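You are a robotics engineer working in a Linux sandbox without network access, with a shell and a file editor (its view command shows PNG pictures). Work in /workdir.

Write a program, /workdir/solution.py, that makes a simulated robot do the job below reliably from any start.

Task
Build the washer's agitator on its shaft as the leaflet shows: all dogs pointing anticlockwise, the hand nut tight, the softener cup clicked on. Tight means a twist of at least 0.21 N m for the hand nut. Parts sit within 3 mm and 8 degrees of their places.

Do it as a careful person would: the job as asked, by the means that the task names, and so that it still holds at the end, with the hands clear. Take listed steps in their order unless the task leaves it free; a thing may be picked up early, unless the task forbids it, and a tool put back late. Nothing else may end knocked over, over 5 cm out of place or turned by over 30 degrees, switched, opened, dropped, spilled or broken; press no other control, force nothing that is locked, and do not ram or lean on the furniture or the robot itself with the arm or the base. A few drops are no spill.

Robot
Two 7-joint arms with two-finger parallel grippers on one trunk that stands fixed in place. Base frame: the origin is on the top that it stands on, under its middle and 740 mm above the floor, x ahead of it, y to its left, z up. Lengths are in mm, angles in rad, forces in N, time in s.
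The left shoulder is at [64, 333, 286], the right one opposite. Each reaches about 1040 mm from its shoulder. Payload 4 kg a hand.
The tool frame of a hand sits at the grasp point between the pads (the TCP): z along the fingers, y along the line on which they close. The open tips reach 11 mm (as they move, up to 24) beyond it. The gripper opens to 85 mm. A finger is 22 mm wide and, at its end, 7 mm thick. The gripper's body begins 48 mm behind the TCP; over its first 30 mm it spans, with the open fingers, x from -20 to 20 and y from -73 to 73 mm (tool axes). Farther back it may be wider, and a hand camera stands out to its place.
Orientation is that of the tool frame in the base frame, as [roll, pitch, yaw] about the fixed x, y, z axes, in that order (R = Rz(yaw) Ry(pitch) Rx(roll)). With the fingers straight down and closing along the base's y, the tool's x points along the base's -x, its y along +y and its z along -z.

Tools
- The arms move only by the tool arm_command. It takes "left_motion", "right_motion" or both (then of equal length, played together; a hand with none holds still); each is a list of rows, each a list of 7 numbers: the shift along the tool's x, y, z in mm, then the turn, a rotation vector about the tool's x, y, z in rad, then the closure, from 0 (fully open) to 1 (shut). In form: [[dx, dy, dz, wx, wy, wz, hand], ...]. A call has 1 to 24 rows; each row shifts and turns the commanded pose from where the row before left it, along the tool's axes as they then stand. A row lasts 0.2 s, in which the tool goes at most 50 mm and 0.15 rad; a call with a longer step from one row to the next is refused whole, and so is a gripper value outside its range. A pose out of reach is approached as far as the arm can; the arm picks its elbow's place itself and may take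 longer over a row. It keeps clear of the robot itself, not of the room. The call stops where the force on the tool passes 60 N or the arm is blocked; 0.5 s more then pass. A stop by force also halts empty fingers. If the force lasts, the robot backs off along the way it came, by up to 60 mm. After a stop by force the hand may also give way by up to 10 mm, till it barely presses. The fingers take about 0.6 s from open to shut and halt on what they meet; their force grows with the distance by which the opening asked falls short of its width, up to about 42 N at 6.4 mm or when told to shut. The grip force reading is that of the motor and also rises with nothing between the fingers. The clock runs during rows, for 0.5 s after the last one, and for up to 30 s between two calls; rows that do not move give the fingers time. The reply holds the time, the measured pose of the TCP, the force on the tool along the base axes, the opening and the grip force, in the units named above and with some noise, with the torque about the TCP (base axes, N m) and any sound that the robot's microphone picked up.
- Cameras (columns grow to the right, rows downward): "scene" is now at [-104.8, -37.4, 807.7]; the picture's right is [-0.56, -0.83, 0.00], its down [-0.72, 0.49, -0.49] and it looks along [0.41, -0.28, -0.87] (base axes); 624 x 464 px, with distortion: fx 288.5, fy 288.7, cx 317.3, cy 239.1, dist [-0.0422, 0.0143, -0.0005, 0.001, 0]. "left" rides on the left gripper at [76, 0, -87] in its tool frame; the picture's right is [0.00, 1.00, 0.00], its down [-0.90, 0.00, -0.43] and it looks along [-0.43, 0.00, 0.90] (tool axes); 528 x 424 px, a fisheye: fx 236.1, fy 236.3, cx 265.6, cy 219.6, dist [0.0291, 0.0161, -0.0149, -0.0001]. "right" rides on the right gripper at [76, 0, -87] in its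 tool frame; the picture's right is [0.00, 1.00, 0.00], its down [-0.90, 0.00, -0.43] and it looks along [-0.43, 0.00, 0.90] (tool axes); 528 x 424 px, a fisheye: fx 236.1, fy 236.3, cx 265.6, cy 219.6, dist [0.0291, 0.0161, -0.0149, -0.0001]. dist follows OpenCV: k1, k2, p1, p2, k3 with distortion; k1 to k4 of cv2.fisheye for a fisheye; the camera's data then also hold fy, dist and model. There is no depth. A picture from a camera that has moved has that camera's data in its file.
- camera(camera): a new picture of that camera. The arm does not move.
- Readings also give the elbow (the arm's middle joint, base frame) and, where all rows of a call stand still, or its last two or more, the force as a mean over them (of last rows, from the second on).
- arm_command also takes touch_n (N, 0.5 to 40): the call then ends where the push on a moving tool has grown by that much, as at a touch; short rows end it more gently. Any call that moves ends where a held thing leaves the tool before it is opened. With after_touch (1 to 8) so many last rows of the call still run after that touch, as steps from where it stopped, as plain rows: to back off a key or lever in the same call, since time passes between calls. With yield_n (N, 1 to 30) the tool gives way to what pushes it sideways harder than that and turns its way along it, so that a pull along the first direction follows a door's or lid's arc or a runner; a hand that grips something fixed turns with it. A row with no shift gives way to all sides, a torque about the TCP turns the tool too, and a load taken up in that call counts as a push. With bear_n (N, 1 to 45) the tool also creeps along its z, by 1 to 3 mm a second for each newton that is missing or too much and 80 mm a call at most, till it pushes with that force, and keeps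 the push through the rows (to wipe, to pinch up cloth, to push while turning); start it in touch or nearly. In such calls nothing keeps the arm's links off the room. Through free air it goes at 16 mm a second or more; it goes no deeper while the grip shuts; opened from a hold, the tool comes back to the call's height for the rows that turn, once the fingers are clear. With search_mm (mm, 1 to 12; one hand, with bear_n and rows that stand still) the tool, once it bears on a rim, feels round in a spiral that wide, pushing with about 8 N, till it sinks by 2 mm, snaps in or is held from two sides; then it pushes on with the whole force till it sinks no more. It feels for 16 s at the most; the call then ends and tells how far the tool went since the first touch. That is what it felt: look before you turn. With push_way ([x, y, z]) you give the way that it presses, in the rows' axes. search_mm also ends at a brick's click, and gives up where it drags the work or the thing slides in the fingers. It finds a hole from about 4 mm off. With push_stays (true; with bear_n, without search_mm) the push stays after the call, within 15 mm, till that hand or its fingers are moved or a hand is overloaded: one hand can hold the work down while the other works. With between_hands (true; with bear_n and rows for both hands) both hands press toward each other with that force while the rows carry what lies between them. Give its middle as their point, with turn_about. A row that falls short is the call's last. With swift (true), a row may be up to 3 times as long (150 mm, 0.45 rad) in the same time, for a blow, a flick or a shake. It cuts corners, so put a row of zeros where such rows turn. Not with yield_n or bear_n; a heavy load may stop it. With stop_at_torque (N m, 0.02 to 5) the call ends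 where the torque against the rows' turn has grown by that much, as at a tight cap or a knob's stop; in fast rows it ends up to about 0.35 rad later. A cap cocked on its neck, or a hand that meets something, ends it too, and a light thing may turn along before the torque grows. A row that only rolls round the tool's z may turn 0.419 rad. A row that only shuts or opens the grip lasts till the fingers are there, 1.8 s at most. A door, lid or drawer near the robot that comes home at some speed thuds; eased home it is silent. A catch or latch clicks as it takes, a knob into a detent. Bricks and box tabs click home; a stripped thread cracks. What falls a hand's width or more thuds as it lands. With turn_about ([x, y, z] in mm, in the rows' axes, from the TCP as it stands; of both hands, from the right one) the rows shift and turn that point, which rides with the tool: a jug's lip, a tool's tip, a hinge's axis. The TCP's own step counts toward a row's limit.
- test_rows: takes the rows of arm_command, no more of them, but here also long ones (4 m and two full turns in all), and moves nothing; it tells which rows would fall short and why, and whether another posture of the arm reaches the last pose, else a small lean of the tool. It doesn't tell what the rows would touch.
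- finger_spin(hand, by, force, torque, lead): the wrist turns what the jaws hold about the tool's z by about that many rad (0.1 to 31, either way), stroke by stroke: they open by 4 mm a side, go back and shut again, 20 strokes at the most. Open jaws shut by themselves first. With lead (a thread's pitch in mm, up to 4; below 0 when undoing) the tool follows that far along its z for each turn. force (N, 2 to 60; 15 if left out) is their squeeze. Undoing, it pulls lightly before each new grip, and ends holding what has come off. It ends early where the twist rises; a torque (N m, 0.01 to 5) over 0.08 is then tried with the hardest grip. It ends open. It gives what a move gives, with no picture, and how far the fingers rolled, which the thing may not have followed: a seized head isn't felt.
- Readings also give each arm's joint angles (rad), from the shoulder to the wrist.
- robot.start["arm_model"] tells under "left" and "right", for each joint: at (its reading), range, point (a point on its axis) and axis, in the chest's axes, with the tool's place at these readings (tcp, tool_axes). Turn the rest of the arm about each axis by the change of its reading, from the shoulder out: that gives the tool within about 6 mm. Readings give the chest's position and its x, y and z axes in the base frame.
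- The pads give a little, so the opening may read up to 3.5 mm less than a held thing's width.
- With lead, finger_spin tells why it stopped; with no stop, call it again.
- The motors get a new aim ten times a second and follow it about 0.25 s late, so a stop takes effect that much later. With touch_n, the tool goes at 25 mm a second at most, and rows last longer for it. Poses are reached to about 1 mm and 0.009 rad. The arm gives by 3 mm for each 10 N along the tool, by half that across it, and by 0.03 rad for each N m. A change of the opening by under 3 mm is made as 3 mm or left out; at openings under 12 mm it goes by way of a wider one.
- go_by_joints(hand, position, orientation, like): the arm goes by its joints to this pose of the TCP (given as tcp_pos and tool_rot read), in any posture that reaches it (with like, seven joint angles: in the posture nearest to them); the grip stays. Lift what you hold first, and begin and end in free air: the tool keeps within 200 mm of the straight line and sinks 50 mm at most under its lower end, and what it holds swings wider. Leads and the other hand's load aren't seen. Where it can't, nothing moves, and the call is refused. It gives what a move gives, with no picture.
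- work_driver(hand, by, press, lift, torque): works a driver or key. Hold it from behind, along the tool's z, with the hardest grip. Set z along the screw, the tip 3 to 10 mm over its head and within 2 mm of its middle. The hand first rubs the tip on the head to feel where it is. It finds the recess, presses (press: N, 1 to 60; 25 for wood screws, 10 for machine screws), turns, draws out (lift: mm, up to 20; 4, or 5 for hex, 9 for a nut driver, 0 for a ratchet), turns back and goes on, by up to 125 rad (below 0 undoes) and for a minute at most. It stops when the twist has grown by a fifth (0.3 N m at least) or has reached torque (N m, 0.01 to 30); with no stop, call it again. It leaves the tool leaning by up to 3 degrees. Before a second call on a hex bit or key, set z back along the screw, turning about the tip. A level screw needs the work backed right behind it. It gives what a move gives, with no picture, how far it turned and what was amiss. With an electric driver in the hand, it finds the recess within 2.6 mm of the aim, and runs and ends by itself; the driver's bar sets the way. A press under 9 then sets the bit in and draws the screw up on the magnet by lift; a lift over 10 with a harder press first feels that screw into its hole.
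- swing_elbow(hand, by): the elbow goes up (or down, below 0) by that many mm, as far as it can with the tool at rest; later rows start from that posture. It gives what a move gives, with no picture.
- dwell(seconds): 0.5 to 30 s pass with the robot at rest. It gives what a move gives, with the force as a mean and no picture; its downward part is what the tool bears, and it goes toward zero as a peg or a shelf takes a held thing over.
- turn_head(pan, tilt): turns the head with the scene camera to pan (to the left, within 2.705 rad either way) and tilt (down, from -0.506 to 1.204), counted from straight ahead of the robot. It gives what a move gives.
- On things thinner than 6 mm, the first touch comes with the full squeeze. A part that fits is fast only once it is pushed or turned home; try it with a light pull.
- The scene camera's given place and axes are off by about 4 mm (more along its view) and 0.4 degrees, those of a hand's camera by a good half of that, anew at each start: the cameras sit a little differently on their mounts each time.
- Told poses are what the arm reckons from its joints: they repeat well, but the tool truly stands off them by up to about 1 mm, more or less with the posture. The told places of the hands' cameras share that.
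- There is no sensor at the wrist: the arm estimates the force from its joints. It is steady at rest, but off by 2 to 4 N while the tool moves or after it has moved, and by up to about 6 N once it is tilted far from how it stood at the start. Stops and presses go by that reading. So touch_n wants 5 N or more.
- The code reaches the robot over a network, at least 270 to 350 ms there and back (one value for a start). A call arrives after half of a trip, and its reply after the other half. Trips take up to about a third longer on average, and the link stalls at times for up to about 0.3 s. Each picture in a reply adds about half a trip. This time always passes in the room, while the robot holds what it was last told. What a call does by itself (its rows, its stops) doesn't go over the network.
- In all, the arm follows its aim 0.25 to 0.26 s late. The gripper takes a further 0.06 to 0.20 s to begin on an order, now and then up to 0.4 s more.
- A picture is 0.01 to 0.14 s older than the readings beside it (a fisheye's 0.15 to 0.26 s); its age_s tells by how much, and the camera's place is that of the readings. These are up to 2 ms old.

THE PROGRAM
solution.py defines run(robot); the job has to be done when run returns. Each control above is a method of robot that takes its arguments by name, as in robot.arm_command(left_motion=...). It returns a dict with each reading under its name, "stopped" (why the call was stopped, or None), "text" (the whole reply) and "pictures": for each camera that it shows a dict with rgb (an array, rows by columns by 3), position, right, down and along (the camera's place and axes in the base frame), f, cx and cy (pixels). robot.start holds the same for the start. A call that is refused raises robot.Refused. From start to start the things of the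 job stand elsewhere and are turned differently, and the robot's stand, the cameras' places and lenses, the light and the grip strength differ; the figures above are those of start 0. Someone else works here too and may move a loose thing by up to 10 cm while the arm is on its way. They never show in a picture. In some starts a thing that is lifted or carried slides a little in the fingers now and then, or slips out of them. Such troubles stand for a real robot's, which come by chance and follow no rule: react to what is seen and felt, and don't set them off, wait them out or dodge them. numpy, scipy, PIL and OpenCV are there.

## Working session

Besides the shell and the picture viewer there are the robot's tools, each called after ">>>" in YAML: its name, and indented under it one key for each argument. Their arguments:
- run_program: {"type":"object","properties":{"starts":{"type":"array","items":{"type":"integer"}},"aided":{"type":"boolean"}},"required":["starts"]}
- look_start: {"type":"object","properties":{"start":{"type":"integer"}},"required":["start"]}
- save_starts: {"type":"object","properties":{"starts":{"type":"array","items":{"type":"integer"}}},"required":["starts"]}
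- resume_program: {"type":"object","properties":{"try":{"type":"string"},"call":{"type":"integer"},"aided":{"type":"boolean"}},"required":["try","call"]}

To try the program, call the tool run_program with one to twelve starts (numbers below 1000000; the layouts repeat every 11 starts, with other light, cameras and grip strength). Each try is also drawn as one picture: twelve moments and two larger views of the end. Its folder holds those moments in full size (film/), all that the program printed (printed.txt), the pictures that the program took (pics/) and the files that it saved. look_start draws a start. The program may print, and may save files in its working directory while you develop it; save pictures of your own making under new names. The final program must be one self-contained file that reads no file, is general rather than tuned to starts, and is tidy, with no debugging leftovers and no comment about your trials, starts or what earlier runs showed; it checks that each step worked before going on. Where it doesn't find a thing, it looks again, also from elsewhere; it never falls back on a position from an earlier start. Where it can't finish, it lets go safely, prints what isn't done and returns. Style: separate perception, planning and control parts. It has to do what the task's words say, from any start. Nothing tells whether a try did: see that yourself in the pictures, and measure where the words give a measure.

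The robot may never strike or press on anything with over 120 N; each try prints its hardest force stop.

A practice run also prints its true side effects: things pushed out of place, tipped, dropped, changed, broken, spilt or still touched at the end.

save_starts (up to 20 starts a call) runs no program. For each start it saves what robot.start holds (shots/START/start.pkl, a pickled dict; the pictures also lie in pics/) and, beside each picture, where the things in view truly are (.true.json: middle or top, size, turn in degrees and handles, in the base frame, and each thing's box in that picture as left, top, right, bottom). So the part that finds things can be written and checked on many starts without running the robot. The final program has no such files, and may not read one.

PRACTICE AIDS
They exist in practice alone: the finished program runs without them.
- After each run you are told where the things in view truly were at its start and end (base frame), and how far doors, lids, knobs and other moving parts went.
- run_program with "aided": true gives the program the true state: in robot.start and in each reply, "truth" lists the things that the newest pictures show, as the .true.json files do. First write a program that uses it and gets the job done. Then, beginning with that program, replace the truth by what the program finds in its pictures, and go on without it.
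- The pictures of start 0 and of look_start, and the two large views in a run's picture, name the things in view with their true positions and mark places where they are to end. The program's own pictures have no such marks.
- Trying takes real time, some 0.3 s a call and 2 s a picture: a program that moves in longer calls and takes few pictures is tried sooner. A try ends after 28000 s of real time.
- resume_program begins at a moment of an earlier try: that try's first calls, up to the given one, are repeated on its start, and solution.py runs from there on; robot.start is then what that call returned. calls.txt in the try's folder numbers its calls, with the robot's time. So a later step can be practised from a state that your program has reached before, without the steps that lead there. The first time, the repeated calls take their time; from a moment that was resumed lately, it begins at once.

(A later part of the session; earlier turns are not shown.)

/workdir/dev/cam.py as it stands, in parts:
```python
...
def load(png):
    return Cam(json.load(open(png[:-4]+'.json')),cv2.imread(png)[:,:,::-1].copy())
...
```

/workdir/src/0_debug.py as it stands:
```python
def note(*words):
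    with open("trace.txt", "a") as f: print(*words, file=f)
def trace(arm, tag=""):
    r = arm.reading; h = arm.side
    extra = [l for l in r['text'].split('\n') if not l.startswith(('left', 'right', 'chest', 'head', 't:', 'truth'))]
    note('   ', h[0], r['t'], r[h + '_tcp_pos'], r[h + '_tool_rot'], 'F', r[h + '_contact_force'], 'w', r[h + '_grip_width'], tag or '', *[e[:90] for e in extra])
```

```bash
cd /workdir; cat src/6_job.py; cat dev/build.sh dev/lib.py dev/sheet.py
```

```text
# ======================================================================================================
# The job
# ======================================================================================================

TRIES = 6
NUT_TORQUE = 0.45
PARKING = {"left": tool_down((300, 600, 400), 45 * DEG), "right": tool_down((330, -580, 420), -45 * DEG)}
LOOKOUTS = [tool_down(position, heading * DEG) for position, heading in (
    ((250, -200, 400), 15), ((200, 80, 400), 20), ((210, -540, 400), -20))]
MORE_LOOKOUTS = [tool_down(position, heading * DEG) for position, heading in (
    ((330, -400, 380), -10), ((340, -60, 380), 45), ((230, 130, 380), 90), ((130, -60, 400), 110),
    ((120, -560, 420), -70))]
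# Shifts and turns with which a part that has stuck is tried again.
JIGGLES = [(0, 0, 0)] + [(*radius * direction(k * 2.4)[:2], (-1) ** k * radius * 2.5 * DEG)
                         for k, radius in enumerate(0.5 * np.sqrt(np.arange(1, 19)))]


class Impossible(Exception):
    """The job cannot be finished."""


@dataclass(eq=False)
class Load:
    """A part in a hand: its pose in the tool frame, and how a picture showed it when it was taken."""
    arm: Arm
    part: Part
    grip: np.ndarray
    first_fit: np.ndarray

    @property
    def pose(self):
        return self.arm.pose @ self.grip

    @property
    def hang(self):
        """How far its lowest point is under the TCP."""
        return self.arm.pose[2, 3] - apply(self.pose, self.part.corners)[:, 2].min()

    def tool_for(self, pose):
        return pose @ inverse(self.grip)

    def check_held(self):
        if self.arm.width < 0.5 * self.part.width:
            raise Setback(f"the {self.part.name} is not in the hand")


class Job:
    def __init__(self, robot):
        self.robot = robot
        self.arms = {side: Arm(robot, side) for side in (BUILDER, HELPER)}
        self.builder = self.arms[BUILDER]
        self.linkages = {side: arm.linkage for side, arm in self.arms.items()}
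        self.bench = Bench()
        self.load = None
        self.failed_grasps = []

    # ---- finding things

    def survey(self):
        """Finds the shaft and the parts, and measures how the builder's camera sits."""
        self.arms[HELPER].travel(PARKING[HELPER])
        arm, views, plate = self.builder, [], None
        arm.set_opening(85)
        for lookout in LOOKOUTS + MORE_LOOKOUTS:
            if plate is None or len(views) < len(LOOKOUTS):
                arm.travel(lookout)
                views.append(arm.look())
                found = find_plate(views[-1]) if plate is None else None
                plate = found[0] if found and found[1] > 0.6 else plate
        if plate is None:
            raise Impossible("the shaft's plate was not found")
        if min(apart(plate, upright(*foot, 0)) for foot in ARM_FOOT.values()) < BASE.radius + 40:
            raise Impossible("an arm's foot stands where the vaned base has to go")
        bearing = arm.linkage.bearing(plate[:3, 3])
        arm.travel(staging_pose(tool_down(plate[:3, 3] + UP * 300, bearing), arm.linkage))
        close_views = []
        for turn, back in ((-75, 76), (-75, 0), (0, 0), (75, 0), (75, 76)):
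            heading = bearing + turn * DEG
            arm.go(tool_down(plate[:3, 3] + UP * 260 - back * direction(heading), heading))
            close_views.append(arm.look())
        arm.go(staging_pose(tool_down(plate[:3, 3] + UP * 300, bearing), arm.linkage))
        arm.mount, self.bench.shaft, support = calibrate(views + close_views, plate)
        note("calibration", arm.mount.round(4), self.bench.shaft[:2, 3].round(2), round(yaw_of(self.bench.shaft) / DEG, 2), round(support, 2))
        if support < 0.5:
            raise Impossible("the shaft could not be measured")
        for view in views:
            view.lens = view.lens.remounted(arm.mount)
            self.bench.update(view)
        self.search(self.bench.due, MORE_LOOKOUTS)

    def search(self, parts, lookouts):
        """Looks from one place after another while any of the parts is missing."""
        for lookout in lookouts:
            if set(parts) & set(self.bench.missing):
                self.builder.travel(lookout)
                self.bench.update(self.builder.look())
        note("map", [(t.part.name, t.middle[:2].round().tolist(), round(t.merit, 2)) for t in self.bench.loose])

    # ---- taking parts

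    def free_pins(self):
        cam = next(thing for thing in self.bench.mounted if thing.part is CAM).pose
        pins = [upright(*cam[:2, 3], 0, yaw_of(cam) + k * TURN / 4) @ pose_of((PIN_CIRCLE, 0, 0)) for k in range(4)]
        return [pin for pin in pins if all(apart(pin, thing.pose) > 10 for thing in self.bench.mounted)]

    def seat_for(self, part, grip):
        seats = seat_choices(part, self.bench.shaft, self.free_pins() if part is DOG else ())
        return plan_seat(grip, seats, self.builder.linkage)

    def grasp_for(self, thing):
        obstacles = [Obstacle(block) for block in self.bench.blocks(but=thing)]
        grasps = plan_grasps(thing, obstacles, self.linkages, lambda grip: self.seat_for(thing.part, grip) is not None)
        return next((grasp for grasp in grasps if not any(grasp.like(failed) for failed in self.failed_grasps)), None)

    def choose_grasp(self, part):
        self.search([part], LOOKOUTS + MORE_LOOKOUTS)
        things = [thing for thing in self.bench.loose if thing.part is part]
        if not things:
            raise Setback(f"the {part.name} was not found")
        grasps = list(filter(None, map(self.grasp_for, things)))
        if not grasps:
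            self.failed_grasps.clear()
            raise Setback(f"no way was found to take the {part.name}")
        return min(grasps, key=lambda grasp: grasp.cost + 100 * max(0.75 - grasp.thing.merit, 0))

    def approach(self, part):
        """Brings a hand over a part; gives the grasp as planned from there."""
        for _ in range(TRIES):
            planned = self.choose_grasp(part)
            arm = self.arms[planned.side]
            note("approach", part.name, planned.side, planned.tool[:3, 3].round(1), round(yaw_of(planned.tool) / DEG), round(planned.cost, 1), planned.for_mounting)
            self.make_way_for(arm)
            self.failed_grasps.append(planned)
            overhead = arm.linkage.overhead(planned.tool, planned.tool[2, 3])
            arm.travel(overhead)
            arm.set_opening(planned.opening)
            arm.go(raised(planned.tool, LOOK_HEIGHT))
            self.failed_grasps.remove(planned)
            self.bench.update(arm.look())
            near = [thing for thing in self.bench.loose if thing.part is part and thing.seen_from < 400
                    and np.linalg.norm(thing.middle - planned.thing.middle) < 14]
            grasp = self.grasp_for(near[0]) if near else None
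            if grasp and grasp.side == planned.side:
                if np.linalg.norm(turn_between(planned.tool, grasp.tool)) > 0.3:
                    arm.go(overhead)
                    arm.travel(arm.linkage.overhead(grasp.tool, grasp.tool[2, 3]))
                return grasp
            note("not there", [(t.part.name, t.middle[:2].round().tolist(), round(t.merit, 2)) for t in self.bench.loose])
            arm.go(overhead)
        raise Setback(f"the {part.name} was not where it had been seen")

    def make_way_for(self, arm):
        for other in self.arms.values():
            if other is not arm and apart(other.aim, PARKING[other.side]) > 10:
                other.rise_to(CARRY_HEIGHTS[0] + 30)
                other.travel(PARKING[other.side])

    def pick(self, part):
        """Takes a part and lifts it; tells whether it is held so that it can be mounted."""
        grasp = self.approach(part)
        arm, thing = self.arms[grasp.side], grasp.thing
        self.failed_grasps.append(grasp)
        arm.set_opening(grasp.opening)
        above = raised(grasp.tool, part.height - part.tips[0] + 12)
        arm.go(raised(grasp.tool, arm.aim[2, 3] - grasp.tool[2, 3]))
        arm.move(above, 12, touch_n=TOUCH)
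        arm.settle(above, within=0.6)
        if not arm.lower(above[2, 3] - grasp.tool[2, 3]) and arm.pose[2, 3] > grasp.tool[2, 3] + 2:
            raise Setback(f"the fingers met something on the way to the {part.name}")
        arm.set_opening(0)
        if abs(arm.width - part.width) > 4:
            raise Setback(f"the fingers did not close on the {part.name}")
        view = arm.look()
        held = fit_on_table(view, thing, 8)
        if not held:
            raise Setback(f"the {part.name} is not seen between the fingers")
        grip = inverse(view.tool) @ held.pose
        self.load = Load(arm, part, grip, fit_in_hand(view, part, grip)[0])
        note("grip", part.name, grip[:3, 3].round(2), round(yaw_of(grip) / DEG, 1), round(held.merit, 2), "moved", (held.pose - thing.pose)[:2, 3].round(2))
        self.bench.loose.remove(thing)
        self.failed_grasps.remove(grasp)
        arm.go(raised(arm.aim, 20), 10)
        self.load.check_held()
        arm.go(arm.linkage.overhead(arm.aim, self.load.hang), 30)
        self.load.check_held()
        return grasp.for_mounting

    def recheck_grip(self):
        """Looks at the load and allows for any slide in the fingers."""
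        load = self.load
        load.check_held()
        fit, support = fit_in_hand(load.arm.look(), load.part, load.grip)
        slide = fit @ inverse(load.first_fit)
        moved = np.linalg.norm((slide @ load.grip - load.grip)[:2, 3])
        note("recheck", (slide @ load.grip - load.grip)[:3, 3].round(2), (turn_between(np.eye(4), slide) / DEG).round(1), round(support, 2))
        if support > 0.5 and (moved > 0.8 or np.linalg.norm(turn_between(np.eye(4), slide)) > 3 * DEG):
            load.grip, load.first_fit = slide @ load.grip, fit

    def set_down(self):
        """Puts the load on a free piece of the table."""
        load, arm = self.load, self.load.arm
        obstacles = [Obstacle(block) for block in self.bench.blocks()]
        table = Obstacle(np.vstack(self.bench.places_seen + [apply(self.bench.shaft, PLATE.points)]))
        for place in free_places(load.part, obstacles, table, self.linkages):
            turn = arm.linkage.bearing(place) - yaw_of(load.tool_for(np.eye(4)))
            tool = load.tool_for(upright(*place, turn))
            overhead = arm.linkage.overhead(tool, tool[2, 3])
            if overhead is not None and arm.linkage.posture(tool) is not None:
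                break
        else:
            raise Impossible("there is no free place on the table")
        note("set down", place)
        arm.travel(overhead)
        arm.go(raised(tool, 30), 30)
        load.check_held()
        arm.lower(33, 3)
        self.bench.loose.append(Thing(load.part, upright(*place, turn), seen_from=1000))
        self.let_go(load.part.opening)
        arm.go(overhead)

    def let_go(self, opening):
        self.load.arm.set_opening(opening)
        self.load = None

    # ---- mounting parts

    def carry_to_shaft(self):
        """Brings the load over its place; gives its seat."""
        load, arm = self.load, self.builder
        seat = self.seat_for(load.part, load.grip)
        high = load.tool_for(raised(seat, CARRY_HEIGHTS[0] - seat[2, 3]))
        arm.travel(staging_pose(high, arm.linkage))
        load.check_held()
        arm.go(high, 30)
        self.recheck_grip()
        return seat

    def slide_on(self, seat):
        """Lowers the load onto its guide, shifting it a little wherever it sticks."""
        load, arm, part = self.load, self.builder, self.load.part
        lowest = max(part.seat - 2, SHAFT_TOP - 45 - (load.tool_for(seat) - seat)[2, 3])
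        height = part.entry + 4
        for dx, dy, turn in JIGGLES:
            above = load.tool_for(shifted(seat, (dx, dy, height - seat[2, 3])) @ upright(0, 0, 0, turn * (part.symmetry == 4)))
            arm.go(above, 15)
            arm.settle(above, load.grip[:3, 3])
            load.check_held()
            arm.lower(height - lowest, 4, 12)
            height = load.pose[2, 3]
            note("lowered", part.name, (load.pose - seat)[:3, 3].round(1), round(height, 1))
            if height < part.guided:
                return
            height += 3
            arm.rise_to(arm.aim[2, 3] + 3)
        raise Setback(f"the {part.name} would not go on")

    def tighten(self, seat):
        """Screws the nut down from the thread's start."""
        arm, grip, rolled = self.builder, self.load.grip, 0.0
        arm.press(5, 0.6)
        self.load = None
        while rolled < 90:
            angle, tight = arm.spin(14, NUT_TORQUE)
            rolled += angle
            height = max(THREAD_START - rolled / TURN * THREAD_PITCH, NUT.seat)
            arm.go(raised(seat, height - NUT.seat) @ inverse(grip))
            if tight:
                return
        raise Setback("the hand nut did not come tight")

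    def click_on(self):
        """Presses the cup home and tries it with a light pull."""
        arm = self.builder
        for force in (22, 35):
            arm.press(force, 1.6)
            if not arm.move(raised(arm.aim, 6), 1, touch_n=TOUCH):
                return
            arm.lower(8)
        raise Setback("the softener cup did not click on")

    def confirm(self, part, seat):
        """Looks whether the part sits where it should."""
        arm = self.builder
        arm.rise_to(max(arm.aim[2, 3] + 45, SHAFT_TOP + 45), 20)
        thing = fit_on_shaft(arm.look(), part, seat, self.bench.mounted)
        note("confirm", part.name, (thing.pose - seat)[:3, 3].round(1), round(wrap(yaw_of(thing.pose) - yaw_of(seat)) / DEG, 1), round(thing.merit, 2))
        self.bench.mounted.append(thing)

    def add(self, part):
        while not self.pick(part):
            self.set_down()
        seat = self.carry_to_shaft()
        self.slide_on(seat)
        if part is NUT:
            self.tighten(seat)
        else:
            if part is CUP:
                self.click_on()
            self.let_go(part.width + (5 if part is DOG else 10))
        self.confirm(part, seat)
        self.leave_shaft()

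    def leave_shaft(self):
        arm = self.builder
        arm.rise_to(CARRY_HEIGHTS[0] + 30)
        arm.go(staging_pose(arm.aim, arm.linkage))

    # ---- the whole

    def recover(self):
        """Gets the hands empty and up after a setback."""
        if self.load and self.load.arm.width > 0.5 * self.load.part.width:
            self.load.arm.rise_to(CARRY_HEIGHTS[0] + self.load.hang, 15)
            self.load.arm.go(staging_pose(self.load.arm.aim, self.load.arm.linkage))
            self.set_down()
        self.load = None
        for arm in self.arms.values():
            if arm.closure == 1:
                arm.set_opening(arm.width + 12)
            arm.rise_to(CARRY_HEIGHTS[0] + 30, 20)

    def build(self):
        self.survey()
        for part in LEAFLET_ORDER:
            for _ in range(TRIES):
                try:
                    self.add(part)
                    break
                except Setback as setback:
                    print(f"Trying again: {setback}.")
                    note("SETBACK", setback)
                    self.recover()
            else:
                raise Impossible(f"the {part.name} could not be mounted")


def run(robot):
    job = Job(robot)
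    try:
        job.build()
        print("The agitator is built.")
    except (Impossible, Setback) as reason:
        print(f"Stopped: {reason}. Not mounted: {', '.join(part.name for part in job.bench.due)}.")
    job.builder.travel(PARKING[BUILDER])
#!/bin/bash
# dev build: with trace notes
cd /workdir; cat src/1_*.py src/2_*.py src/3_*.py src/4_*.py src/5_*.py src/6_*.py > solution.py; printf '\n\n' >> solution.py; cat src/0_debug.py >> solution.py
python3 -c "import ast;ast.parse(open('/workdir/solution.py').read())" && python3 -m pyflakes solution.py 2>/dev/null; wc -l solution.py
import glob, json, pickle, sys, time
for _f in sorted(glob.glob('/workdir/src/[0-9]*.py')): exec(compile(open(_f).read(),_f,'exec'))
def save(p,rgb): cv2.imwrite(p,np.ascontiguousarray(np.clip(rgb,0,255).astype(np.uint8)[:,:,::-1]))
def grid(ims,cols):
    ims=list(ims)
    while len(ims)%cols: ims.append(ims[0]*0)
    return np.vstack([np.hstack(ims[i:i+cols]) for i in range(0,len(ims),cols)])
def loadpic(png):
    p=json.load(open(png[:-4]+'.json')); p['rgb']=cv2.imread(png)[:,:,::-1].copy(); return p
MOUNT=pose_from_axes((76,0,-87),[(0,1,0),(-.9026,0,-.4305),(-.4305,0,.9026)])
def loadview(png,width=85,mount=np.zeros(6),gains=None):
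    p=loadpic(png); tool=None
    if p['model']=='fisheye': tool=pose_from_axes(p['position'],[p[a] for a in ('right','down','along')])@inverse(MOUNT)
    return View(p,mount,gains,tool,width)
ER=np.array([.99,.14,.9,.0034,.002,.004])
NAMES={'vaned base':BASE,'thrust ring':RING,'spiral auger':AUGER,'drive cam':CAM,'agitator dog':DOG,'dog retainer':RETAINER,'hand nut':NUT,'softener cup':CUP}
def truth(s):
    T={}
    for c in ('scene','left','right'):
        for t in json.load(open(f'/workdir/shots/{s%11}/pics/000_{c}.true.json'))['things']:
            if t['name'] in NAMES: T[(t['name'],tuple(t['centre']))]=t
    return list(T.values())
def draw(view,items,size=400,blockers=(),full=False):
    trs=[Trace(view,sh,p,blockers=blockers) for sh,p in items]
    allp=np.vstack([t.pixels for t in trs]+[np.zeros((0,2))])
    if full or not len(allp): c0=np.array(view.free.shape[::-1])/2; half=c0[0]
    else: c0=(allp.min(0)+allp.max(0))/2; half=max(15,np.abs(allp-c0).max()*1.25)
    k=size/2/half; M=np.array([[k,0,size/2-k*c0[0]],[0,k,size/2-k*c0[1]]])
    src=np.clip(view.rgb,0,255).astype(np.uint8); src[view.free==0]=(src[view.free==0]*.7+[30,0,30]).astype(np.uint8)
    im=cv2.warpAffine(src,M,(size,size),flags=cv2.INTER_CUBIC)
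    for t in trs:
        o=t.match(2.)
        for p,d in zip(t.pixels,o): cv2.circle(im,tuple((((p-c0)*k+size/2)*16).astype(int)),18,(0,255,0) if abs(d)<.9 else (255,0,0),-1,16,4)
    return im
def runviews(run,mount=np.zeros(6)):
    fs=[f for f in sorted(glob.glob(f'/workdir/runs/{run}/pics/*_right.png'),key=lambda f:int(f.split('/')[-1].split('_')[0])) if '/000_' not in f]
    return fs,loadview(fs[0]).gains
import sys,glob
from cam import *
run=sys.argv[1]; f=sorted(glob.glob(f'/workdir/runs/{run}*/pics/*.png')); f=[x for x in f if '/000_' not in x]
if len(sys.argv)>2: f=eval('f['+sys.argv[2]+']') if ':' in sys.argv[2] else [f[int(i)] for i in sys.argv[2].split(',')]
ims=[]
for x in f:
    im=cv2.resize(cv2.imread(x),(528,424)); cv2.putText(im,x.split('/')[-1][:-4],(2,14),0,.5,(0,255,255),1); ims.append(im)
cv2.imwrite('/workdir/tmp/a.png',grid(ims,min(3,len(ims))))
```

View /workdir/start0/pics/000_scene.png

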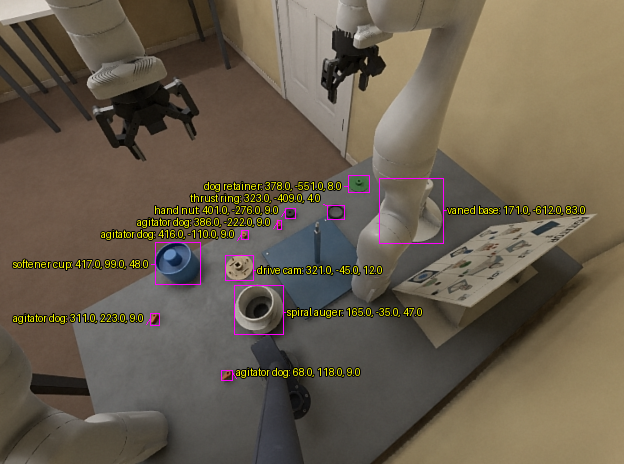

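```bash
cd /workdir; ls runs; grep -v '^    ' runs/021_start11/trace.txt | head -130 | cut -c1-220; cat dev/t13.py
```

```text
002_start1
003_start0
004_start0
005_start4
006_start4
007_start0
008_start0
009_start0
010_start0
011_start0
012_start0
013_start0
014_start0
015_start0
016_start0
017_start0
018_start0
020_start11
020_start12
020_start13
020_start14
020_start16
020_start17
020_start18
020_start19
020_start20
020_start21
021_start11
calibration [ 1.8070e-01  7.7150e-01  4.7225e+00 -2.5000e-03  3.9000e-03  5.0000e-04] [ 199.86 -251.1 ] 0.05 0.88
map [('dog', [387.0, -223.0], 1.0), ('dog', [67.0, 117.0], 1.0), ('vaned base', [171.0, -613.0], 1.0), ('retainer', [378.0, -552.0], 1.0), ('thrust ring', [323.0, -410.0], 0.98), ('auger', [164.0, -36.0], 0.74), ('soften
map [('dog', [387.0, -223.0], 1.0), ('dog', [67.0, 117.0], 1.0), ('vaned base', [171.0, -613.0], 1.0), ('retainer', [378.0, -552.0], 1.0), ('thrust ring', [323.0, -410.0], 0.98), ('auger', [164.0, -36.0], 0.74), ('soften
approach vaned base right [ 170.9 -613.   174.3] -75 0.1 True
grip vaned base [ -0.84   0.68 174.2 ] -144.6 0.81 moved [-0.11  0.45]
recheck [-1.75  0.66 -0.62] [-0.1  0.1 -0. ] 0.76
lowered vaned base [0.1 0.1 0.4] 12.4
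confirm vaned base [0.4 0.5 0.5] -0.9 0.83
map [('dog', [387.0, -223.0], 1.0), ('dog', [67.0, 117.0], 1.0), ('thrust ring', [323.0, -410.0], 0.98), ('auger', [164.0, -36.0], 0.74), ('softener cup', [416.0, 98.0], 0.99), ('drive cam', [321.0, -47.0], 0.85), ('dog'
approach thrust ring right [ 322.7 -410.3   21.8] -45 0.5 True
grip thrust ring [-0.07  1.33 21.71] -44.8 0.65 moved [-0.89 -0.37]
recheck [-1.16 -0.27 -0.45] [ 0.2 -0.2  0. ] 0.76
lowered thrust ring [-0.3  0.5 75.6] 164.6
confirm thrust ring [0.3 0.4 0.7] 0.0 0.97
map [('dog', [387.0, -223.0], 1.0), ('dog', [67.0, 117.0], 1.0), ('auger', [164.0, -36.0], 0.74), ('softener cup', [416.0, 98.0], 0.99), ('drive cam', [321.0, -47.0], 0.85), ('dog', [415.0, -112.0], 1.0), ('dog', [310.0,
approach auger right [202.3 -58.8 100.4] 60 0.0 True
grip auger [ -1.21 -44.24  99.78] 60.0 0.82 moved [-0.34 -1.8 ]
recheck [0.46 0.01 0.57] [0.  0.1 0. ] 0.78
lowered auger [-0.3  0.4  0.1] 97.1
confirm auger [ 0.9 -0.4  0.1] 0.0 0.82
map [('dog', [387.0, -223.0], 1.0), ('softener cup', [416.0, 98.0], 0.99), ('dog', [310.0, 222.0], 0.89), ('retainer', [378.0, -552.0], 1.0), ('hand nut', [401.0, -276.0], 1.0), ('drive cam', [322.0, -47.0], 0.96), ('dog
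approach drive cam right [322.  -47.2  37.7] 45 0.0 True
grip drive cam [-0.78  0.93 37.9 ] 37.5 0.71 moved [-0.03 -0.5 ]
recheck [ 0.83  0.1  -0.58] [-0.1  0.3  0.3] 0.75
lowered drive cam [-0.5  0.3  0.6] 177.6
confirm drive cam [0.1 1.1 3.3] 0.8 0.86
map [('softener cup', [416.0, 98.0], 0.99), ('dog', [310.0, 222.0], 0.89), ('retainer', [378.0, -552.0], 1.0), ('hand nut', [401.0, -276.0], 1.0), ('dog', [386.0, -225.0], 0.99), ('dog', [65.0, 118.0], 0.97), ('dog', [41
approach dog right [ 67.2 110.9  34.5] 109 0.3 True
grip dog [-2.90e-01 -3.00e-02  3.53e+01] 91.3 0.62 moved [ 0.24 -0.09]
recheck [-2.92  0.84  2.85] [-0.7 -6.7  0.2] 0.8
lowered dog [ 0.6 -1.  11.7] 194.7
lowered dog [ 1.4 -0.8 11.6] 194.6
lowered dog [ 0.6 -0.  11.5] 194.5
lowered dog [ 1.1 -1.  11.3] 194.3
lowered dog [ 1.2  1.2 11.1] 194.1
lowered dog [ 0.4 -0.  10.8] 193.8
lowered dog [ 1.9 -0.8 10.8] 193.8
lowered dog [ 0.9  1.5 10.1] 193.1
lowered dog [ 0.6 -0.9 10.6] 193.6
lowered dog [ 2.4  0.6 10.5] 193.5
lowered dog [-0.1  1.1 10.4] 193.4
lowered dog [ 1.4 -1.6 10.2] 193.2
lowered dog [1.4 1.6 9.3] 192.3
lowered dog [-0.7 -0.9 -0.6] 182.4
confirm dog [-0.  -0.9  0.6] 0.3 1.0
map [('softener cup', [416.0, 98.0], 0.99), ('retainer', [378.0, -552.0], 1.0), ('hand nut', [401.0, -276.0], 1.0), ('dog', [386.0, -225.0], 0.99), ('dog', [416.0, -112.0], 0.9), ('dog', [313.0, 222.0], 0.78)]
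approach dog right [ 408.6 -111.6   34.5] -2 0.6 True
grip dog [-0.21  1.1  34.8 ] 89.4 0.69 moved [-0.21 -0.55]
recheck [ 2.03 -0.64 -2.93] [ 0.6  5.6 -0.7] 0.68
lowered dog [1.  0.8 3.1] 186.1
confirm dog [-0.2 -1.   0.4] 0.4 0.97
map [('softener cup', [416.0, 98.0], 0.99), ('retainer', [378.0, -552.0], 1.0), ('hand nut', [401.0, -276.0], 1.0), ('dog', [313.0, 222.0], 0.78), ('dog', [385.0, -224.0], 1.0)]
approach dog right [ 378.2 -221.6   34.5] -15 0.6 True
grip dog [-0.13  1.08 34.2 ] 89.4 0.65 moved [-0.36 -0.85]
recheck [-1.74 -0.84  2.72] [ 0.7 -1.6 -0.6] 0.62
lowered dog [-0.4  0.3 11.9] 194.9
lowered dog [-0.1  0.2 11.8] 194.8
lowered dog [-0.2  0.4 -1.6] 181.4
confirm dog [ 0.2 -0.5 -0.7] 0.1 0.95
map [('softener cup', [416.0, 98.0], 0.99), ('retainer', [378.0, -552.0], 1.0), ('dog', [313.0, 222.0], 0.78), ('hand nut', [400.0, -277.0], 1.0)]
approach dog right [318.5 218.1  34.5] -34 1.7 True
grip dog [-1.09  0.87 34.1 ] -88.8 0.92 moved [-1.17 -0.2 ]
recheck [-0.44  0.23  0.24] [-0.2 -0.2 -0.1] 0.86
lowered dog [ 0.4  0.4 -0.4] 182.6
confirm dog [-0.1 -0.9 -1. ] 0.2 1.0
map [('retainer', [378.0, -552.0], 1.0), ('hand nut', [400.0, -277.0], 1.0), ('softener cup', [416.0, 97.0], 0.91)]
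approach retainer right [ 378.1 -552.4   29.7] -30 0.1 True
grip retainer [-1.17  0.69 30.  ] -30.2 0.96 moved [-1.31  0.02]
recheck [-0.89  0.23  0.5 ] [-0.2 -0.3 -0. ] 0.87
lowered retainer [ 0.2  0.2 13.8] 215.3
confirm retainer [ 0.5  0.3 15.1] 0.0 0.93
map [('hand nut', [400.0, -277.0], 1.0), ('softener cup', [416.0, 97.0], 0.91)]
approach hand nut right [ 400.4 -276.8   27.7] 15 0.1 True
grip hand nut [-0.95  0.83 28.1 ] 15.2 0.98 moved [-0.42 -0.65]
recheck [-0.19  0.17  0.39] [-0.1  0.2 -0. ] 1.0
lowered hand nut [-0.9 -0.2  7.5] 225.0
SETBACK the arm did not get where it was sent
map [('softener cup', [416.0, 97.0], 0.91), ('hand nut', [32.0, 287.0], 0.58), ('hand nut', [-239.0, -329.0], 0.62), ('hand nut', [399.0, 431.0], 0.63)]
approach hand nut left [398.6 430.6  27.7] 15 30.0 False
not there [('softener cup', [416.0, 97.0], 0.91), ('hand nut', [32.0, 287.0], 0.58), ('hand nut', [-239.0, -329.0], 0.62), ('hand nut', [370.0, 146.0], 0.55)]
map [('softener cup', [416.0, 97.0], 0.91), ('hand nut', [32.0, 287.0], 0.58), ('hand nut', [-239.0, -328.0], 0.61), ('hand nut', [399.0, 433.0], 0.87)]
approach hand nut left [399.3 433.3  27.7] 15 30.0 False
not there [('softener cup', [416.0, 97.0], 0.91), ('hand nut', [32.0, 287.0], 0.58), ('hand nut', [-239.0, -328.0], 0.61)]
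map [('softener cup', [416.0, 97.0], 0.91), ('hand nut', [32.0, 287.0], 0.58), ('hand nut', [-239.0, -329.0], 0.59), ('hand nut', [399.0, 430.0], 0.73)]
approach hand nut left [398.7 430.2  27.7] 15 30.0 False
not there [('softener cup', [416.0, 97.0], 0.91), ('hand nut', [32.0, 287.0], 0.58), ('hand nut', [-239.0, -329.0], 0.59)]
map [('softener cup', [416.0, 97.0], 0.91), ('hand nut', [32.0, 287.0], 0.58), ('hand nut', [399.0, 429.0], 0.72)]
approach hand nut left [398.9 429.2  27.7] 15 30.0 False
not there [('softener cup', [416.0, 97.0], 0.91), ('hand nut', [32.0, 287.0], 0.58)]
map [('softener cup', [416.0, 97.0], 0.91), ('hand nut', [32.0, 287.0], 0.58), ('hand nut', [360.0, 88.0], 0.58), ('hand nut', [-240.0, -329.0], 0.62), ('hand nut', [399.0, 430.0], 0.84)]
approach hand nut left [399.1 429.7  27.7] 15 30.0 False
not there [('softener cup', [416.0, 97.0], 0.91), ('hand nut', [32.0, 287.0], 0.58), ('hand nut', [360.0, 88.0], 0.58), ('hand nut', [-240.0, -329.0], 0.62), ('hand nut', [369.0, 137.0], 0.58)]
map [('softener cup', [416.0, 97.0], 0.91), ('hand nut', [32.0, 287.0], 0.58), ('hand nut', [360.0, 88.0], 0.58), ('hand nut', [-238.0, -330.0], 0.58)]
approach hand nut right [-243.8 -323.8   30. ] 135 34.3 False
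SETBACK a pose was refused: it found no way there; nothing moved
map [('softener cup', [416.0, 97.0], 0.91), ('hand nut', [32.0, 287.0], 0.58), ('hand nut', [360.0, 88.0], 0.58), ('hand nut', [-240.0, -329.0], 0.62), ('hand nut', [399.0, 430.0], 0.56)]
approach hand nut right [-245.8 -334.4   30. ] -135 34.3 False
SETBACK the arm was stopped on its way
map [('softener cup', [416.0, 97.0], 0.91), ('hand nut', [360.0, 88.0], 0.58), ('hand nut', [34.0, 286.0], 0.67), ('hand nut', [-240.0, -329.0], 0.55), ('hand nut', [399.0, 434.0], 0.9)]
approach hand nut left [398.9 434.1  27.7] 15 30.0 False
not there [('softener cup', [416.0, 97.0], 0.91), ('hand nut', [360.0, 88.0], 0.58), ('hand nut', [34.0, 286.0], 0.67), ('hand nut', [-240.0, -329.0], 0.55)]
map [('softener cup', [416.0, 97.0], 0.91), ('hand nut', [34.0, 286.0], 0.67), ('hand nut', [-240.0, -329.0], 0.58), ('hand nut', [361.0, 85.0], 0.63)]
approach hand nut right [-236.  -335.6   30. ] 120 34.6 False
not there [('softener cup', [416.0, 97.0], 0.91), ('hand nut', [34.0, 286.0], 0.67), ('hand nut', [361.0, 85.0], 0.63)]
map [('softener cup', [416.0, 97.0], 0.91), ('hand nut', [34.0, 286.0], 0.67), ('hand nut', [361.0, 85.0], 0.63), ('hand nut', [399.0, 430.0], 0.57), ('hand nut', [14.0, -366.0], 0.64)]
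approach hand nut left [398.9 430.   27.7] 15 30.0 False
not there [('softener cup', [416.0, 97.0], 0.91), ('hand nut', [34.0, 286.0], 0.67), ('hand nut', [361.0, 85.0], 0.63), ('hand nut', [14.0, -366.0], 0.64)]
map [('softener cup', [416.0, 97.0], 0.91), ('hand nut', [34.0, 286.0], 0.67), ('hand nut', [361.0, 85.0], 0.63), ('hand nut', [14.0, -366.0], 0.64), ('hand nut', [399.0, 430.0], 0.63)]
approach hand nut left [398.6 430.4  27.7] 15 30.0 False
not there [('softener cup', [416.0, 97.0], 0.91), ('hand nut', [34.0, 286.0], 0.67), ('hand nut', [361.0, 85.0], 0.63), ('hand nut', [14.0, -366.0], 0.64)]
map [('softener cup', [416.0, 97.0], 0.91), ('hand nut', [34.0, 286.0], 0.67), ('hand nut', [361.0, 85.0], 0.63), ('hand nut', [-240.0, -329.0], 0.61)]
approach hand nut right [-235.9 -335.8   30. ] 120 34.6 False
not there [('softener cup', [416.0, 97.0], 0.91), ('hand nut', [34.0, 286.0], 0.67), ('hand nut', [361.0, 85.0], 0.63)]
map [('softener cup', [416.0, 97.0], 0.91), ('hand nut', [34.0, 286.0], 0.67), ('hand nut', [361.0, 85.0], 0.63), ('hand nut', [-239.0, -329.0], 0.55)]
approach hand nut right [-235.4 -336.5   30. ] 120 34.6 False
not there [('softener cup', [416.0, 97.0], 0.91), ('hand nut', [34.0, 286.0], 0.67), ('hand nut', [361.0, 85.0], 0.63)]
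SETBACK the hand nut was not where it had been seen
map [('softener cup', [416.0, 97.0], 0.91), ('hand nut', [34.0, 286.0], 0.67), ('hand nut', [361.0, 85.0], 0.63), ('hand nut', [-239.0, -329.0], 0.59)]
approach hand nut right [-234.7 -336.5   30. ] 120 34.6 False
not there [('softener cup', [416.0, 97.0], 0.91), ('hand nut', [34.0, 286.0], 0.67), ('hand nut', [361.0, 85.0], 0.63)]
map [('softener cup', [416.0, 97.0], 0.91), ('hand nut', [34.0, 286.0], 0.67), ('hand nut', [361.0, 85.0], 0.63), ('hand nut', [-241.0, -329.0], 0.57), ('hand nut', [399.0, 428.0], 0.62)]
approach hand nut left [399.2 428.5  27.7] 15 30.0 False
not there [('softener cup', [416.0, 97.0], 0.91), ('hand nut', [34.0, 286.0], 0.67), ('hand nut', [361.0, 85.0], 0.63), ('hand nut', [-241.0, -329.0], 0.57), ('hand nut', [368.0, 134.0], 0.67)]
map [('softener cup', [416.0, 97.0], 0.91), ('hand nut', [34.0, 286.0], 0.67), ('hand nut', [361.0, 85.0], 0.63), ('hand nut', [-240.0, -328.0], 0.61), ('hand nut', [399.0, 432.0], 0.61)]
approach hand nut left [399.2 432.   27.7] 15 30.0 False
not there [('softener cup', [416.0, 97.0], 0.91), ('hand nut', [34.0, 286.0], 0.67), ('hand nut', [361.0, 85.0], 0.63), ('hand nut', [-240.0, -328.0], 0.61)]
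map [('softener cup', [416.0, 97.0], 0.91), ('hand nut', [34.0, 286.0], 0.67), ('hand nut', [361.0, 85.0], 0.63), ('hand nut', [-240.0, -329.0], 0.59), ('hand nut', [399.0, 430.0], 0.66)]
approach hand nut left [398.9 430.   27.7] 15 30.0 False
not there [('softener cup', [416.0, 97.0], 0.91), ('hand nut', [34.0, 286.0], 0.67), ('hand nut', [361.0, 85.0], 0.63), ('hand nut', [-240.0, -329.0], 0.59)]
map [('softener cup', [416.0, 97.0], 0.91), ('hand nut', [34.0, 286.0], 0.67), ('hand nut', [361.0, 85.0], 0.63), ('hand nut', [-238.0, -329.0], 0.58)]
from lib import *
import re
def told(p): return pose_from_axes(p['position'],[p[a] for a in ('right','down','along')])
for d in sorted(glob.glob('../runs/020_*')):
    R=[]
    for l in open(d+'/printed.txt'):
        m=re.match(r'\s+r [\d.]+ (\[.*?\]) (\[.*?\])',l)
        if m: R.append(pose_of(eval(m[1]),Rotation.from_euler('xyz',eval(m[2])).as_rotvec()))
    fs,g=runviews(d.split('/')[-1]); A=[];b=[];rot=[]
    for f in fs:
        c=told(json.load(open(f[:-4]+'.json'))); t=c@inverse(MOUNT)
        r=min(R,key=lambda r:np.abs(r-t)[:3,3].sum()+100*np.abs(r-t)[:3,:3].sum())
        A.append(np.c_[t[:3,:2],np.eye(3)]); b.append(t[:3,3]-r[:3,3]); rot.append(np.r_[turn_between(r,t),r[:3,:3]@turn_between(r,t)])
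    A=np.vstack(A); b=np.concatenate(b); x=np.linalg.lstsq(A,b,rcond=None)[0]
    print(d[-2:],'tool xy',x[:2].round(2),'base',x[2:].round(2),'res',(b-A@x).std().round(2),'rot mean',(np.mean(rot,0)*1e3).round(1),'sd',(np.std(rot,0)*1e3).round(1))
```

>>> look_start:
  start: 4

```text
t: 0.0
left_tcp_pos: [376.5, -4.5, 466.4]
left_tool_rot: [3.14, 0.0, -3.14]
left_contact_force: [0.0, 0.0, 0.0]
left_moment: [0.0, 0.0, 0.0]
left_grip_width: 85.1
left_grasp_force: 0.0
left_joint angles: [0.775, 0.401, -0.072, 0.84, 0.03, 1.902, 2.309]
left_elbow: [181.2, 218.8, 673.1]
right_tcp_pos: [316.6, -333.4, 448.4]
right_tool_rot: [-3.142, 0.0, 3.142]
right_contact_force: [0.0, 0.0, 0.0]
right_moment: [0.0, 0.0, 0.0]
right_grip_width: 85.1
right_grasp_force: 0.1
right_joint angles: [1.412, -0.358, 0.922, 1.545, 0.291, 1.81, 2.69]
right_elbow: [44.9, -472.0, 681.7]
chest position: [-0.1, 0.2, 285.9]
chest axes: [[1.0, -0.0002, 0.0], [0.0002, 1.0, 0.0], [0.0, 0.0, 1.0]]
head pan, tilt: [-0.642, 1.201]
pictures: runs/022_start4/pics/000_scene.png, runs/022_start4/pics/000_right.png, runs/022_start4/pics/000_left.png
```

View /workdir/runs/022_start4/pics/000_scene.png

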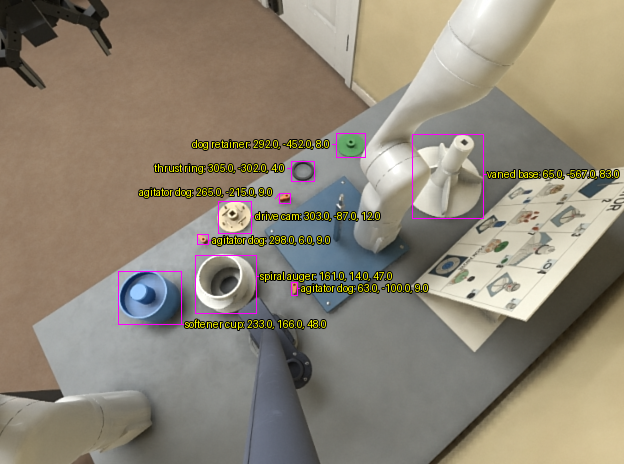

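View /workdir/runs/022_start4/pics/000_right.png

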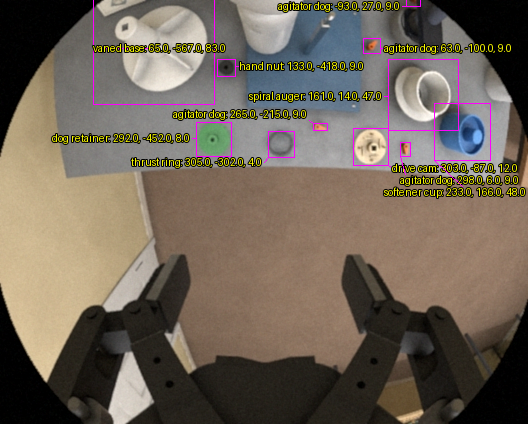

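```bash
cd /workdir; ls runs/005_start4 runs/006_start4 runs/006_start4/pics; cat runs/006_start4/printed.txt | head -40; python3 -c "
import json
for c in ('scene','left','right'):
    for t in json.load(open(f'shots/4/pics/000_{c}.true.json'))['things']: print(c,{k:v for k,v in t.items() if k!='box'})
"
```

```text
runs/005_start4:
calls.txt
film
film.png
pics
printed.txt
solution.py

runs/006_start4:
calls.txt
film
film.png
pics
printed.txt
solution.py

runs/006_start4/pics:
000_left.json
000_left.png
000_right.json
000_right.png
000_scene.json
000_scene.png
004_left.json
004_left.png
006_left.json
006_left.png
008_left.json
008_left.png
012_left.json
012_left.png
070_left.json
070_left.png
072_left.json
072_left.png
075_left.json
075_left.png
077_left.json
077_left.png
079_left.json
079_left.png
082_left.json
082_left.png
084_left.json
084_left.png
086_left.json
086_left.png
right to [ 350 -560  420] at [350.1, -560.2, 419.6] [3.138, -0.002, -3.141] F [-0.2, 1.0, 0.2] w 85.1 q [1.525, -0.679, 1.253, 1.375, 0.684, 1.922, 3.061] None [] t 2.1
left to [350 -50 330] at [350.4, -50.3, 330.2] [3.138, 0.002, -0.351] F [-0.1, 0.3, 1.4] w 85.1 q [1.367, 0.459, 0.752, 1.29, -0.311, 1.51, -0.298] None [] t 10.6
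pic left
left to [ 270 -200  200] at [269.9, -200.0, 198.8] [-3.136, 0.342, 0.005] F [-0.2, 0.0, 1.1] w 85.1 q [1.292, 0.881, 0.623, 1.0, -0.709, 1.639, -0.757] None [] t 13.0
pic left
left to [ 240 -160  110] at [239.7, -160.0, 110.2] [3.141, 0.707, 0.353] F [-1.1, -1.0, -0.6] w 85.1 q [1.133, 0.922, 0.518, 1.433, -1.016, 1.464, -0.628] None [] t 15.1
pic left
left to [ 240 -160  200] at [240.5, -159.7, 200.0] [3.14, 0.519, 0.343] F [-0.5, -0.7, -1.5] w 85.1 q [1.281, 0.738, 0.641, 1.382, -0.864, 1.501, -0.834] None [] t 16.8
left to [300   0 230] at [299.6, -0.1, 230.6] [3.136, 0.694, 0.002] F [-0.6, -1.9, -0.7] w 85.1 q [0.96, 0.731, 0.581, 1.372, -0.635, 1.819, -0.316] None [] t 18.4
pic left
left to [400   0 300] at [400.8, -1.1, 298.6] [-3.138, 0.007, -0.004] F [1.0, -0.4, 0.7] w 85.1 q [1.246, 0.476, 0.778, 1.379, -0.332, 1.426, -0.471] None [] t 20.7
settle
left to [ 300 -150  300] at [300.0, -149.2, 299.7] [-3.138, -0.001, 0.0] F [-0.2, -0.3, 1.3] w 85.1 q [1.477, 0.62, 0.735, 1.133, -0.398, 1.529, -0.822] None [] t 23.1
    24.4 [300.0, -149.2, 299.6] [-3.138, -0.001, 0.0] [-0.3, -0.2, 1.2]
    25.7 [300.0, -149.1, 299.6] [-3.138, -0.001, 0.0] [-0.3, -0.2, 1.2]
    27.1 [300.0, -149.2, 299.6] [-3.138, -0.001, 0.0] [-0.3, -0.2, 1.1]
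left to [ 310 -150  300] at [308.7, -150.8, 300.4] [-3.138, -0.001, 0.0] F [0.5, -1.5, 0.8] w 85.1 q [1.452, 0.634, 0.731, 1.107, -0.401, 1.541, -0.812] None [] t 28.8
    30.2 [308.8, -150.7, 300.5] [-3.138, -0.001, 0.0] [0.5, -1.5, 0.8]
    31.5 [308.8, -150.7, 300.5] [-3.138, -0.001, 0.0] [0.5, -1.5, 0.9]
    32.8 [308.8, -150.7, 300.5] [-3.138, -0.001, 0.0] [0.4, -1.5, 0.8]
left to [ 311 -150  300] at [311.4, -150.1, 299.3] [3.138, 0.005, 0.0] F [-0.8, 0.4, 1.9] w 85.1 q [1.442, 0.632, 0.728, 1.11, -0.408, 1.536, -0.805] None [] t 33.8
    35.1 [311.3, -150.2, 299.5] [3.138, 0.003, 0.0] [-0.8, 0.4, 1.9]
    36.5 [311.3, -150.2, 299.5] [3.138, 0.003, 0.0] [-0.9, 0.4, 1.9]
    37.8 [311.3, -150.2, 299.5] [3.138, 0.003, 0.0] [-0.8, 0.4, 1.9]
left to [ 311.5 -150.   300. ] at [312.0, -149.1, 300.8] [3.138, 0.003, 0.0] F [0.0, -0.3, 1.2] w 85.1 q [1.442, 0.63, 0.728, 1.11, -0.407, 1.538, -0.803] None [] t 38.8
    40.1 [311.8, -149.2, 300.7] [3.138, 0.003, 0.0] [0.0, -0.4, 1.3]
    41.5 [311.8, -149.2, 300.7] [3.138, 0.003, 0.0] [0.0, -0.3, 1.3]
    42.8 [311.8, -149.2, 300.7] [3.138, 0.003, 0.0] [0.0, -0.3, 1.3]
left to [ 311.5 -149.   300. ] at [311.4, -149.3, 299.7] [3.142, -0.008, 0.0] F [1.2, 0.0, 0.9] w 85.1 q [1.452, 0.627, 0.731, 1.119, -0.398, 1.525, -0.808] None [] t 43.8
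    45.1 [311.6, -149.4, 299.7] [3.14, -0.008, 0.0] [1.1, 0.1, 1.0]
    46.5 [311.6, -149.4, 299.7] [3.14, -0.008, 0.0] [1.1, 0.0, 1.0]
    47.8 [311.6, -149.4, 299.7] [3.14, -0.008, 0.0] [1.1, 0.0, 0.9]
left to [ 311.5 -149.   290. ] at [310.8, -149.4, 290.1] [-3.138, -0.002, 0.0] F [0.0, -1.3, 1.5] w 85.1 q [1.45, 0.635, 0.724, 1.134, -0.401, 1.51, -0.803] None [] t 48.8
    50.1 [310.8, -149.2, 290.3] [-3.138, -0.002, 0.0] [-0.1, -1.2, 1.4]
    51.4 [310.8, -149.2, 290.3] [-3.138, -0.002, 0.0] [0.0, -1.3, 1.6]
    52.8 [310.8, -149.1, 290.3] [-3.138, -0.002, 0.0] [-0.1, -1.2, 1.5]
left to [ 250 -149  290] at [250.4, -148.7, 289.5] [-3.14, 0.0, 0.0] F [1.1, -0.7, 0.7] w 85.1 q [1.599, 0.572, 0.742, 1.25, -0.375, 1.459, -0.897] None [] t 54.0
    55.3 [250.7, -149.0, 289.3] [-3.138, 0.002, 0.0] [1.3, -0.7, 0.1]
    56.6 [250.7, -149.0, 289.3] [-3.138, 0.002, 0.0] [1.2, -0.7, 0.0]
    57.9 [250.7, -149.0, 289.3] [-3.138, 0.002, 0.0] [1.2, -0.7, 0.0]
scene {'name': 'vaned base', 'centre': [65.0, -567.0, 83.0], 'size': [207.0, 207.0, 165.0], 'yaw': 93.0, 'tilt': 0, 'foot_top_z': [0.0, 165.0]}
scene {'name': 'thrust ring', 'centre': [305.0, -302.0, 4.0], 'size': [58.0, 58.0, 8.0], 'yaw': -108.0, 'tilt': 0, 'foot_top_z': [0.0, 8.0]}
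scene {'name': 'spiral auger', 'centre': [161.0, 14.0, 47.0], 'size': [128.0, 128.0, 94.0], 'yaw': 72.0, 'tilt': 0, 'foot_top_z': [0.0, 94.0]}
scene {'name': 'drive cam', 'centre': [303.0, -87.0, 12.0], 'size': [82.0, 82.0, 24.0], 'yaw': 97.0, 'tilt': 0, 'foot_top_z': [0.0, 25.0]}
scene {'name': 'agitator dog', 'centre': [63.0, -100.0, 9.0], 'size': [13.0, 28.0, 18.0], 'yaw': 55.0, 'tilt': 0, 'foot_top_z': [0.0, 18.0]}
scene {'name': 'agitator dog', 'centre': [-93.0, 27.0, 9.0], 'size': [13.0, 28.0, 18.0], 'yaw': -16.0, 'tilt': 0, 'foot_top_z': [0.0, 18.0]}
scene {'name': 'agitator dog', 'centre': [265.0, -215.0, 9.0], 'size': [13.0, 28.0, 18.0], 'yaw': -9.0, 'tilt': 0, 'foot_top_z': [0.0, 18.0]}
scene {'name': 'agitator dog', 'centre': [298.0, 6.0, 9.0], 'size': [13.0, 28.0, 18.0], 'yaw': -74.0, 'tilt': 0, 'foot_top_z': [0.0, 18.0]}
scene {'name': 'dog retainer', 'centre': [292.0, -452.0, 8.0], 'size': [76.0, 76.0, 16.0], 'yaw': -13.0, 'tilt': 0, 'foot_top_z': [0.0, 16.0]}
scene {'name': 'hand nut', 'centre': [133.0, -418.0, 9.0], 'size': [32.0, 32.0, 17.0], 'yaw': -68.0, 'tilt': 0, 'foot_top_z': [0.0, 17.0]}
scene {'name': 'softener cup', 'centre': [233.0, 166.0, 48.0], 'size': [102.0, 102.0, 97.0], 'yaw': 179.0, 'tilt': 0, 'foot_top_z': [0.0, 97.0]}
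left {'name': 'vaned base', 'centre': [65.0, -567.0, 83.0], 'size': [207.0, 207.0, 165.0], 'yaw': 93.0, 'tilt': 0, 'foot_top_z': [0.0, 165.0]}
left {'name': 'thrust ring', 'centre': [305.0, -302.0, 4.0], 'size': [58.0, 58.0, 8.0], 'yaw': -108.0, 'tilt': 0, 'foot_top_z': [0.0, 8.0]}
left {'name': 'spiral auger', 'centre': [161.0, 14.0, 47.0], 'size': [128.0, 128.0, 94.0], 'yaw': 72.0, 'tilt': 0, 'foot_top_z': [0.0, 94.0]}
left {'name': 'drive cam', 'centre': [303.0, -87.0, 12.0], 'size': [82.0, 82.0, 24.0], 'yaw': 97.0, 'tilt': 0, 'foot_top_z': [0.0, 25.0]}
left {'name': 'agitator dog', 'centre': [63.0, -100.0, 9.0], 'size': [13.0, 28.0, 18.0], 'yaw': 55.0, 'tilt': 0, 'foot_top_z': [0.0, 18.0]}
left {'name': 'agitator dog', 'centre': [-93.0, 27.0, 9.0], 'size': [13.0, 28.0, 18.0], 'yaw': -16.0, 'tilt': 0, 'foot_top_z': [0.0, 18.0]}
left {'name': 'agitator dog', 'centre': [265.0, -215.0, 9.0], 'size': [13.0, 28.0, 18.0], 'yaw': -9.0, 'tilt': 0, 'foot_top_z': [0.0, 18.0]}
left {'name': 'agitator dog', 'centre': [298.0, 6.0, 9.0], 'size': [13.0, 28.0, 18.0], 'yaw': -74.0, 'tilt': 0, 'foot_top_z': [0.0, 18.0]}
left {'name': 'dog retainer', 'centre': [292.0, -452.0, 8.0], 'size': [76.0, 76.0, 16.0], 'yaw': -13.0, 'tilt': 0, 'foot_top_z': [0.0, 16.0]}
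left {'name': 'hand nut', 'centre': [133.0, -418.0, 9.0], 'size': [32.0, 32.0, 17.0], 'yaw': -68.0, 'tilt': 0, 'foot_top_z': [0.0, 17.0]}
left {'name': 'softener cup', 'centre': [233.0, 166.0, 48.0], 'size': [102.0, 102.0, 97.0], 'yaw': 179.0, 'tilt': 0, 'foot_top_z': [0.0, 97.0]}
right {'name': 'vaned base', 'centre': [65.0, -567.0, 83.0], 'size': [207.0, 207.0, 165.0], 'yaw': 93.0, 'tilt': 0, 'foot_top_z': [0.0, 165.0]}
right {'name': 'thrust ring', 'centre': [305.0, -302.0, 4.0], 'size': [58.0, 58.0, 8.0], 'yaw': -108.0, 'tilt': 0, 'foot_top_z': [0.0, 8.0]}
right {'name': 'spiral auger', 'centre': [161.0, 14.0, 47.0], 'size': [128.0, 128.0, 94.0], 'yaw': 72.0, 'tilt': 0, 'foot_top_z': [0.0, 94.0]}
right {'name': 'drive cam', 'centre': [303.0, -87.0, 12.0], 'size': [82.0, 82.0, 24.0], 'yaw': 97.0, 'tilt': 0, 'foot_top_z': [0.0, 25.0]}
right {'name': 'agitator dog', 'centre': [63.0, -100.0, 9.0], 'size': [13.0, 28.0, 18.0], 'yaw': 55.0, 'tilt': 0, 'foot_top_z': [0.0, 18.0]}
right {'name': 'agitator dog', 'centre': [-93.0, 27.0, 9.0], 'size': [13.0, 28.0, 18.0], 'yaw': -16.0, 'tilt': 0, 'foot_top_z': [0.0, 18.0]}
right {'name': 'agitator dog', 'centre': [265.0, -215.0, 9.0], 'size': [13.0, 28.0, 18.0], 'yaw': -9.0, 'tilt': 0, 'foot_top_z': [0.0, 18.0]}
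right {'name': 'agitator dog', 'centre': [298.0, 6.0, 9.0], 'size': [13.0, 28.0, 18.0], 'yaw': -74.0, 'tilt': 0, 'foot_top_z': [0.0, 18.0]}
right {'name': 'dog retainer', 'centre': [292.0, -452.0, 8.0], 'size': [76.0, 76.0, 16.0], 'yaw': -13.0, 'tilt': 0, 'foot_top_z': [0.0, 16.0]}
right {'name': 'hand nut', 'centre': [133.0, -418.0, 9.0], 'size': [32.0, 32.0, 17.0], 'yaw': -68.0, 'tilt': 0, 'foot_top_z': [0.0, 17.0]}
right {'name': 'softener cup', 'centre': [233.0, 166.0, 48.0], 'size': [102.0, 102.0, 97.0], 'yaw': 179.0, 'tilt': 0, 'foot_top_z': [0.0, 97.0]}
```

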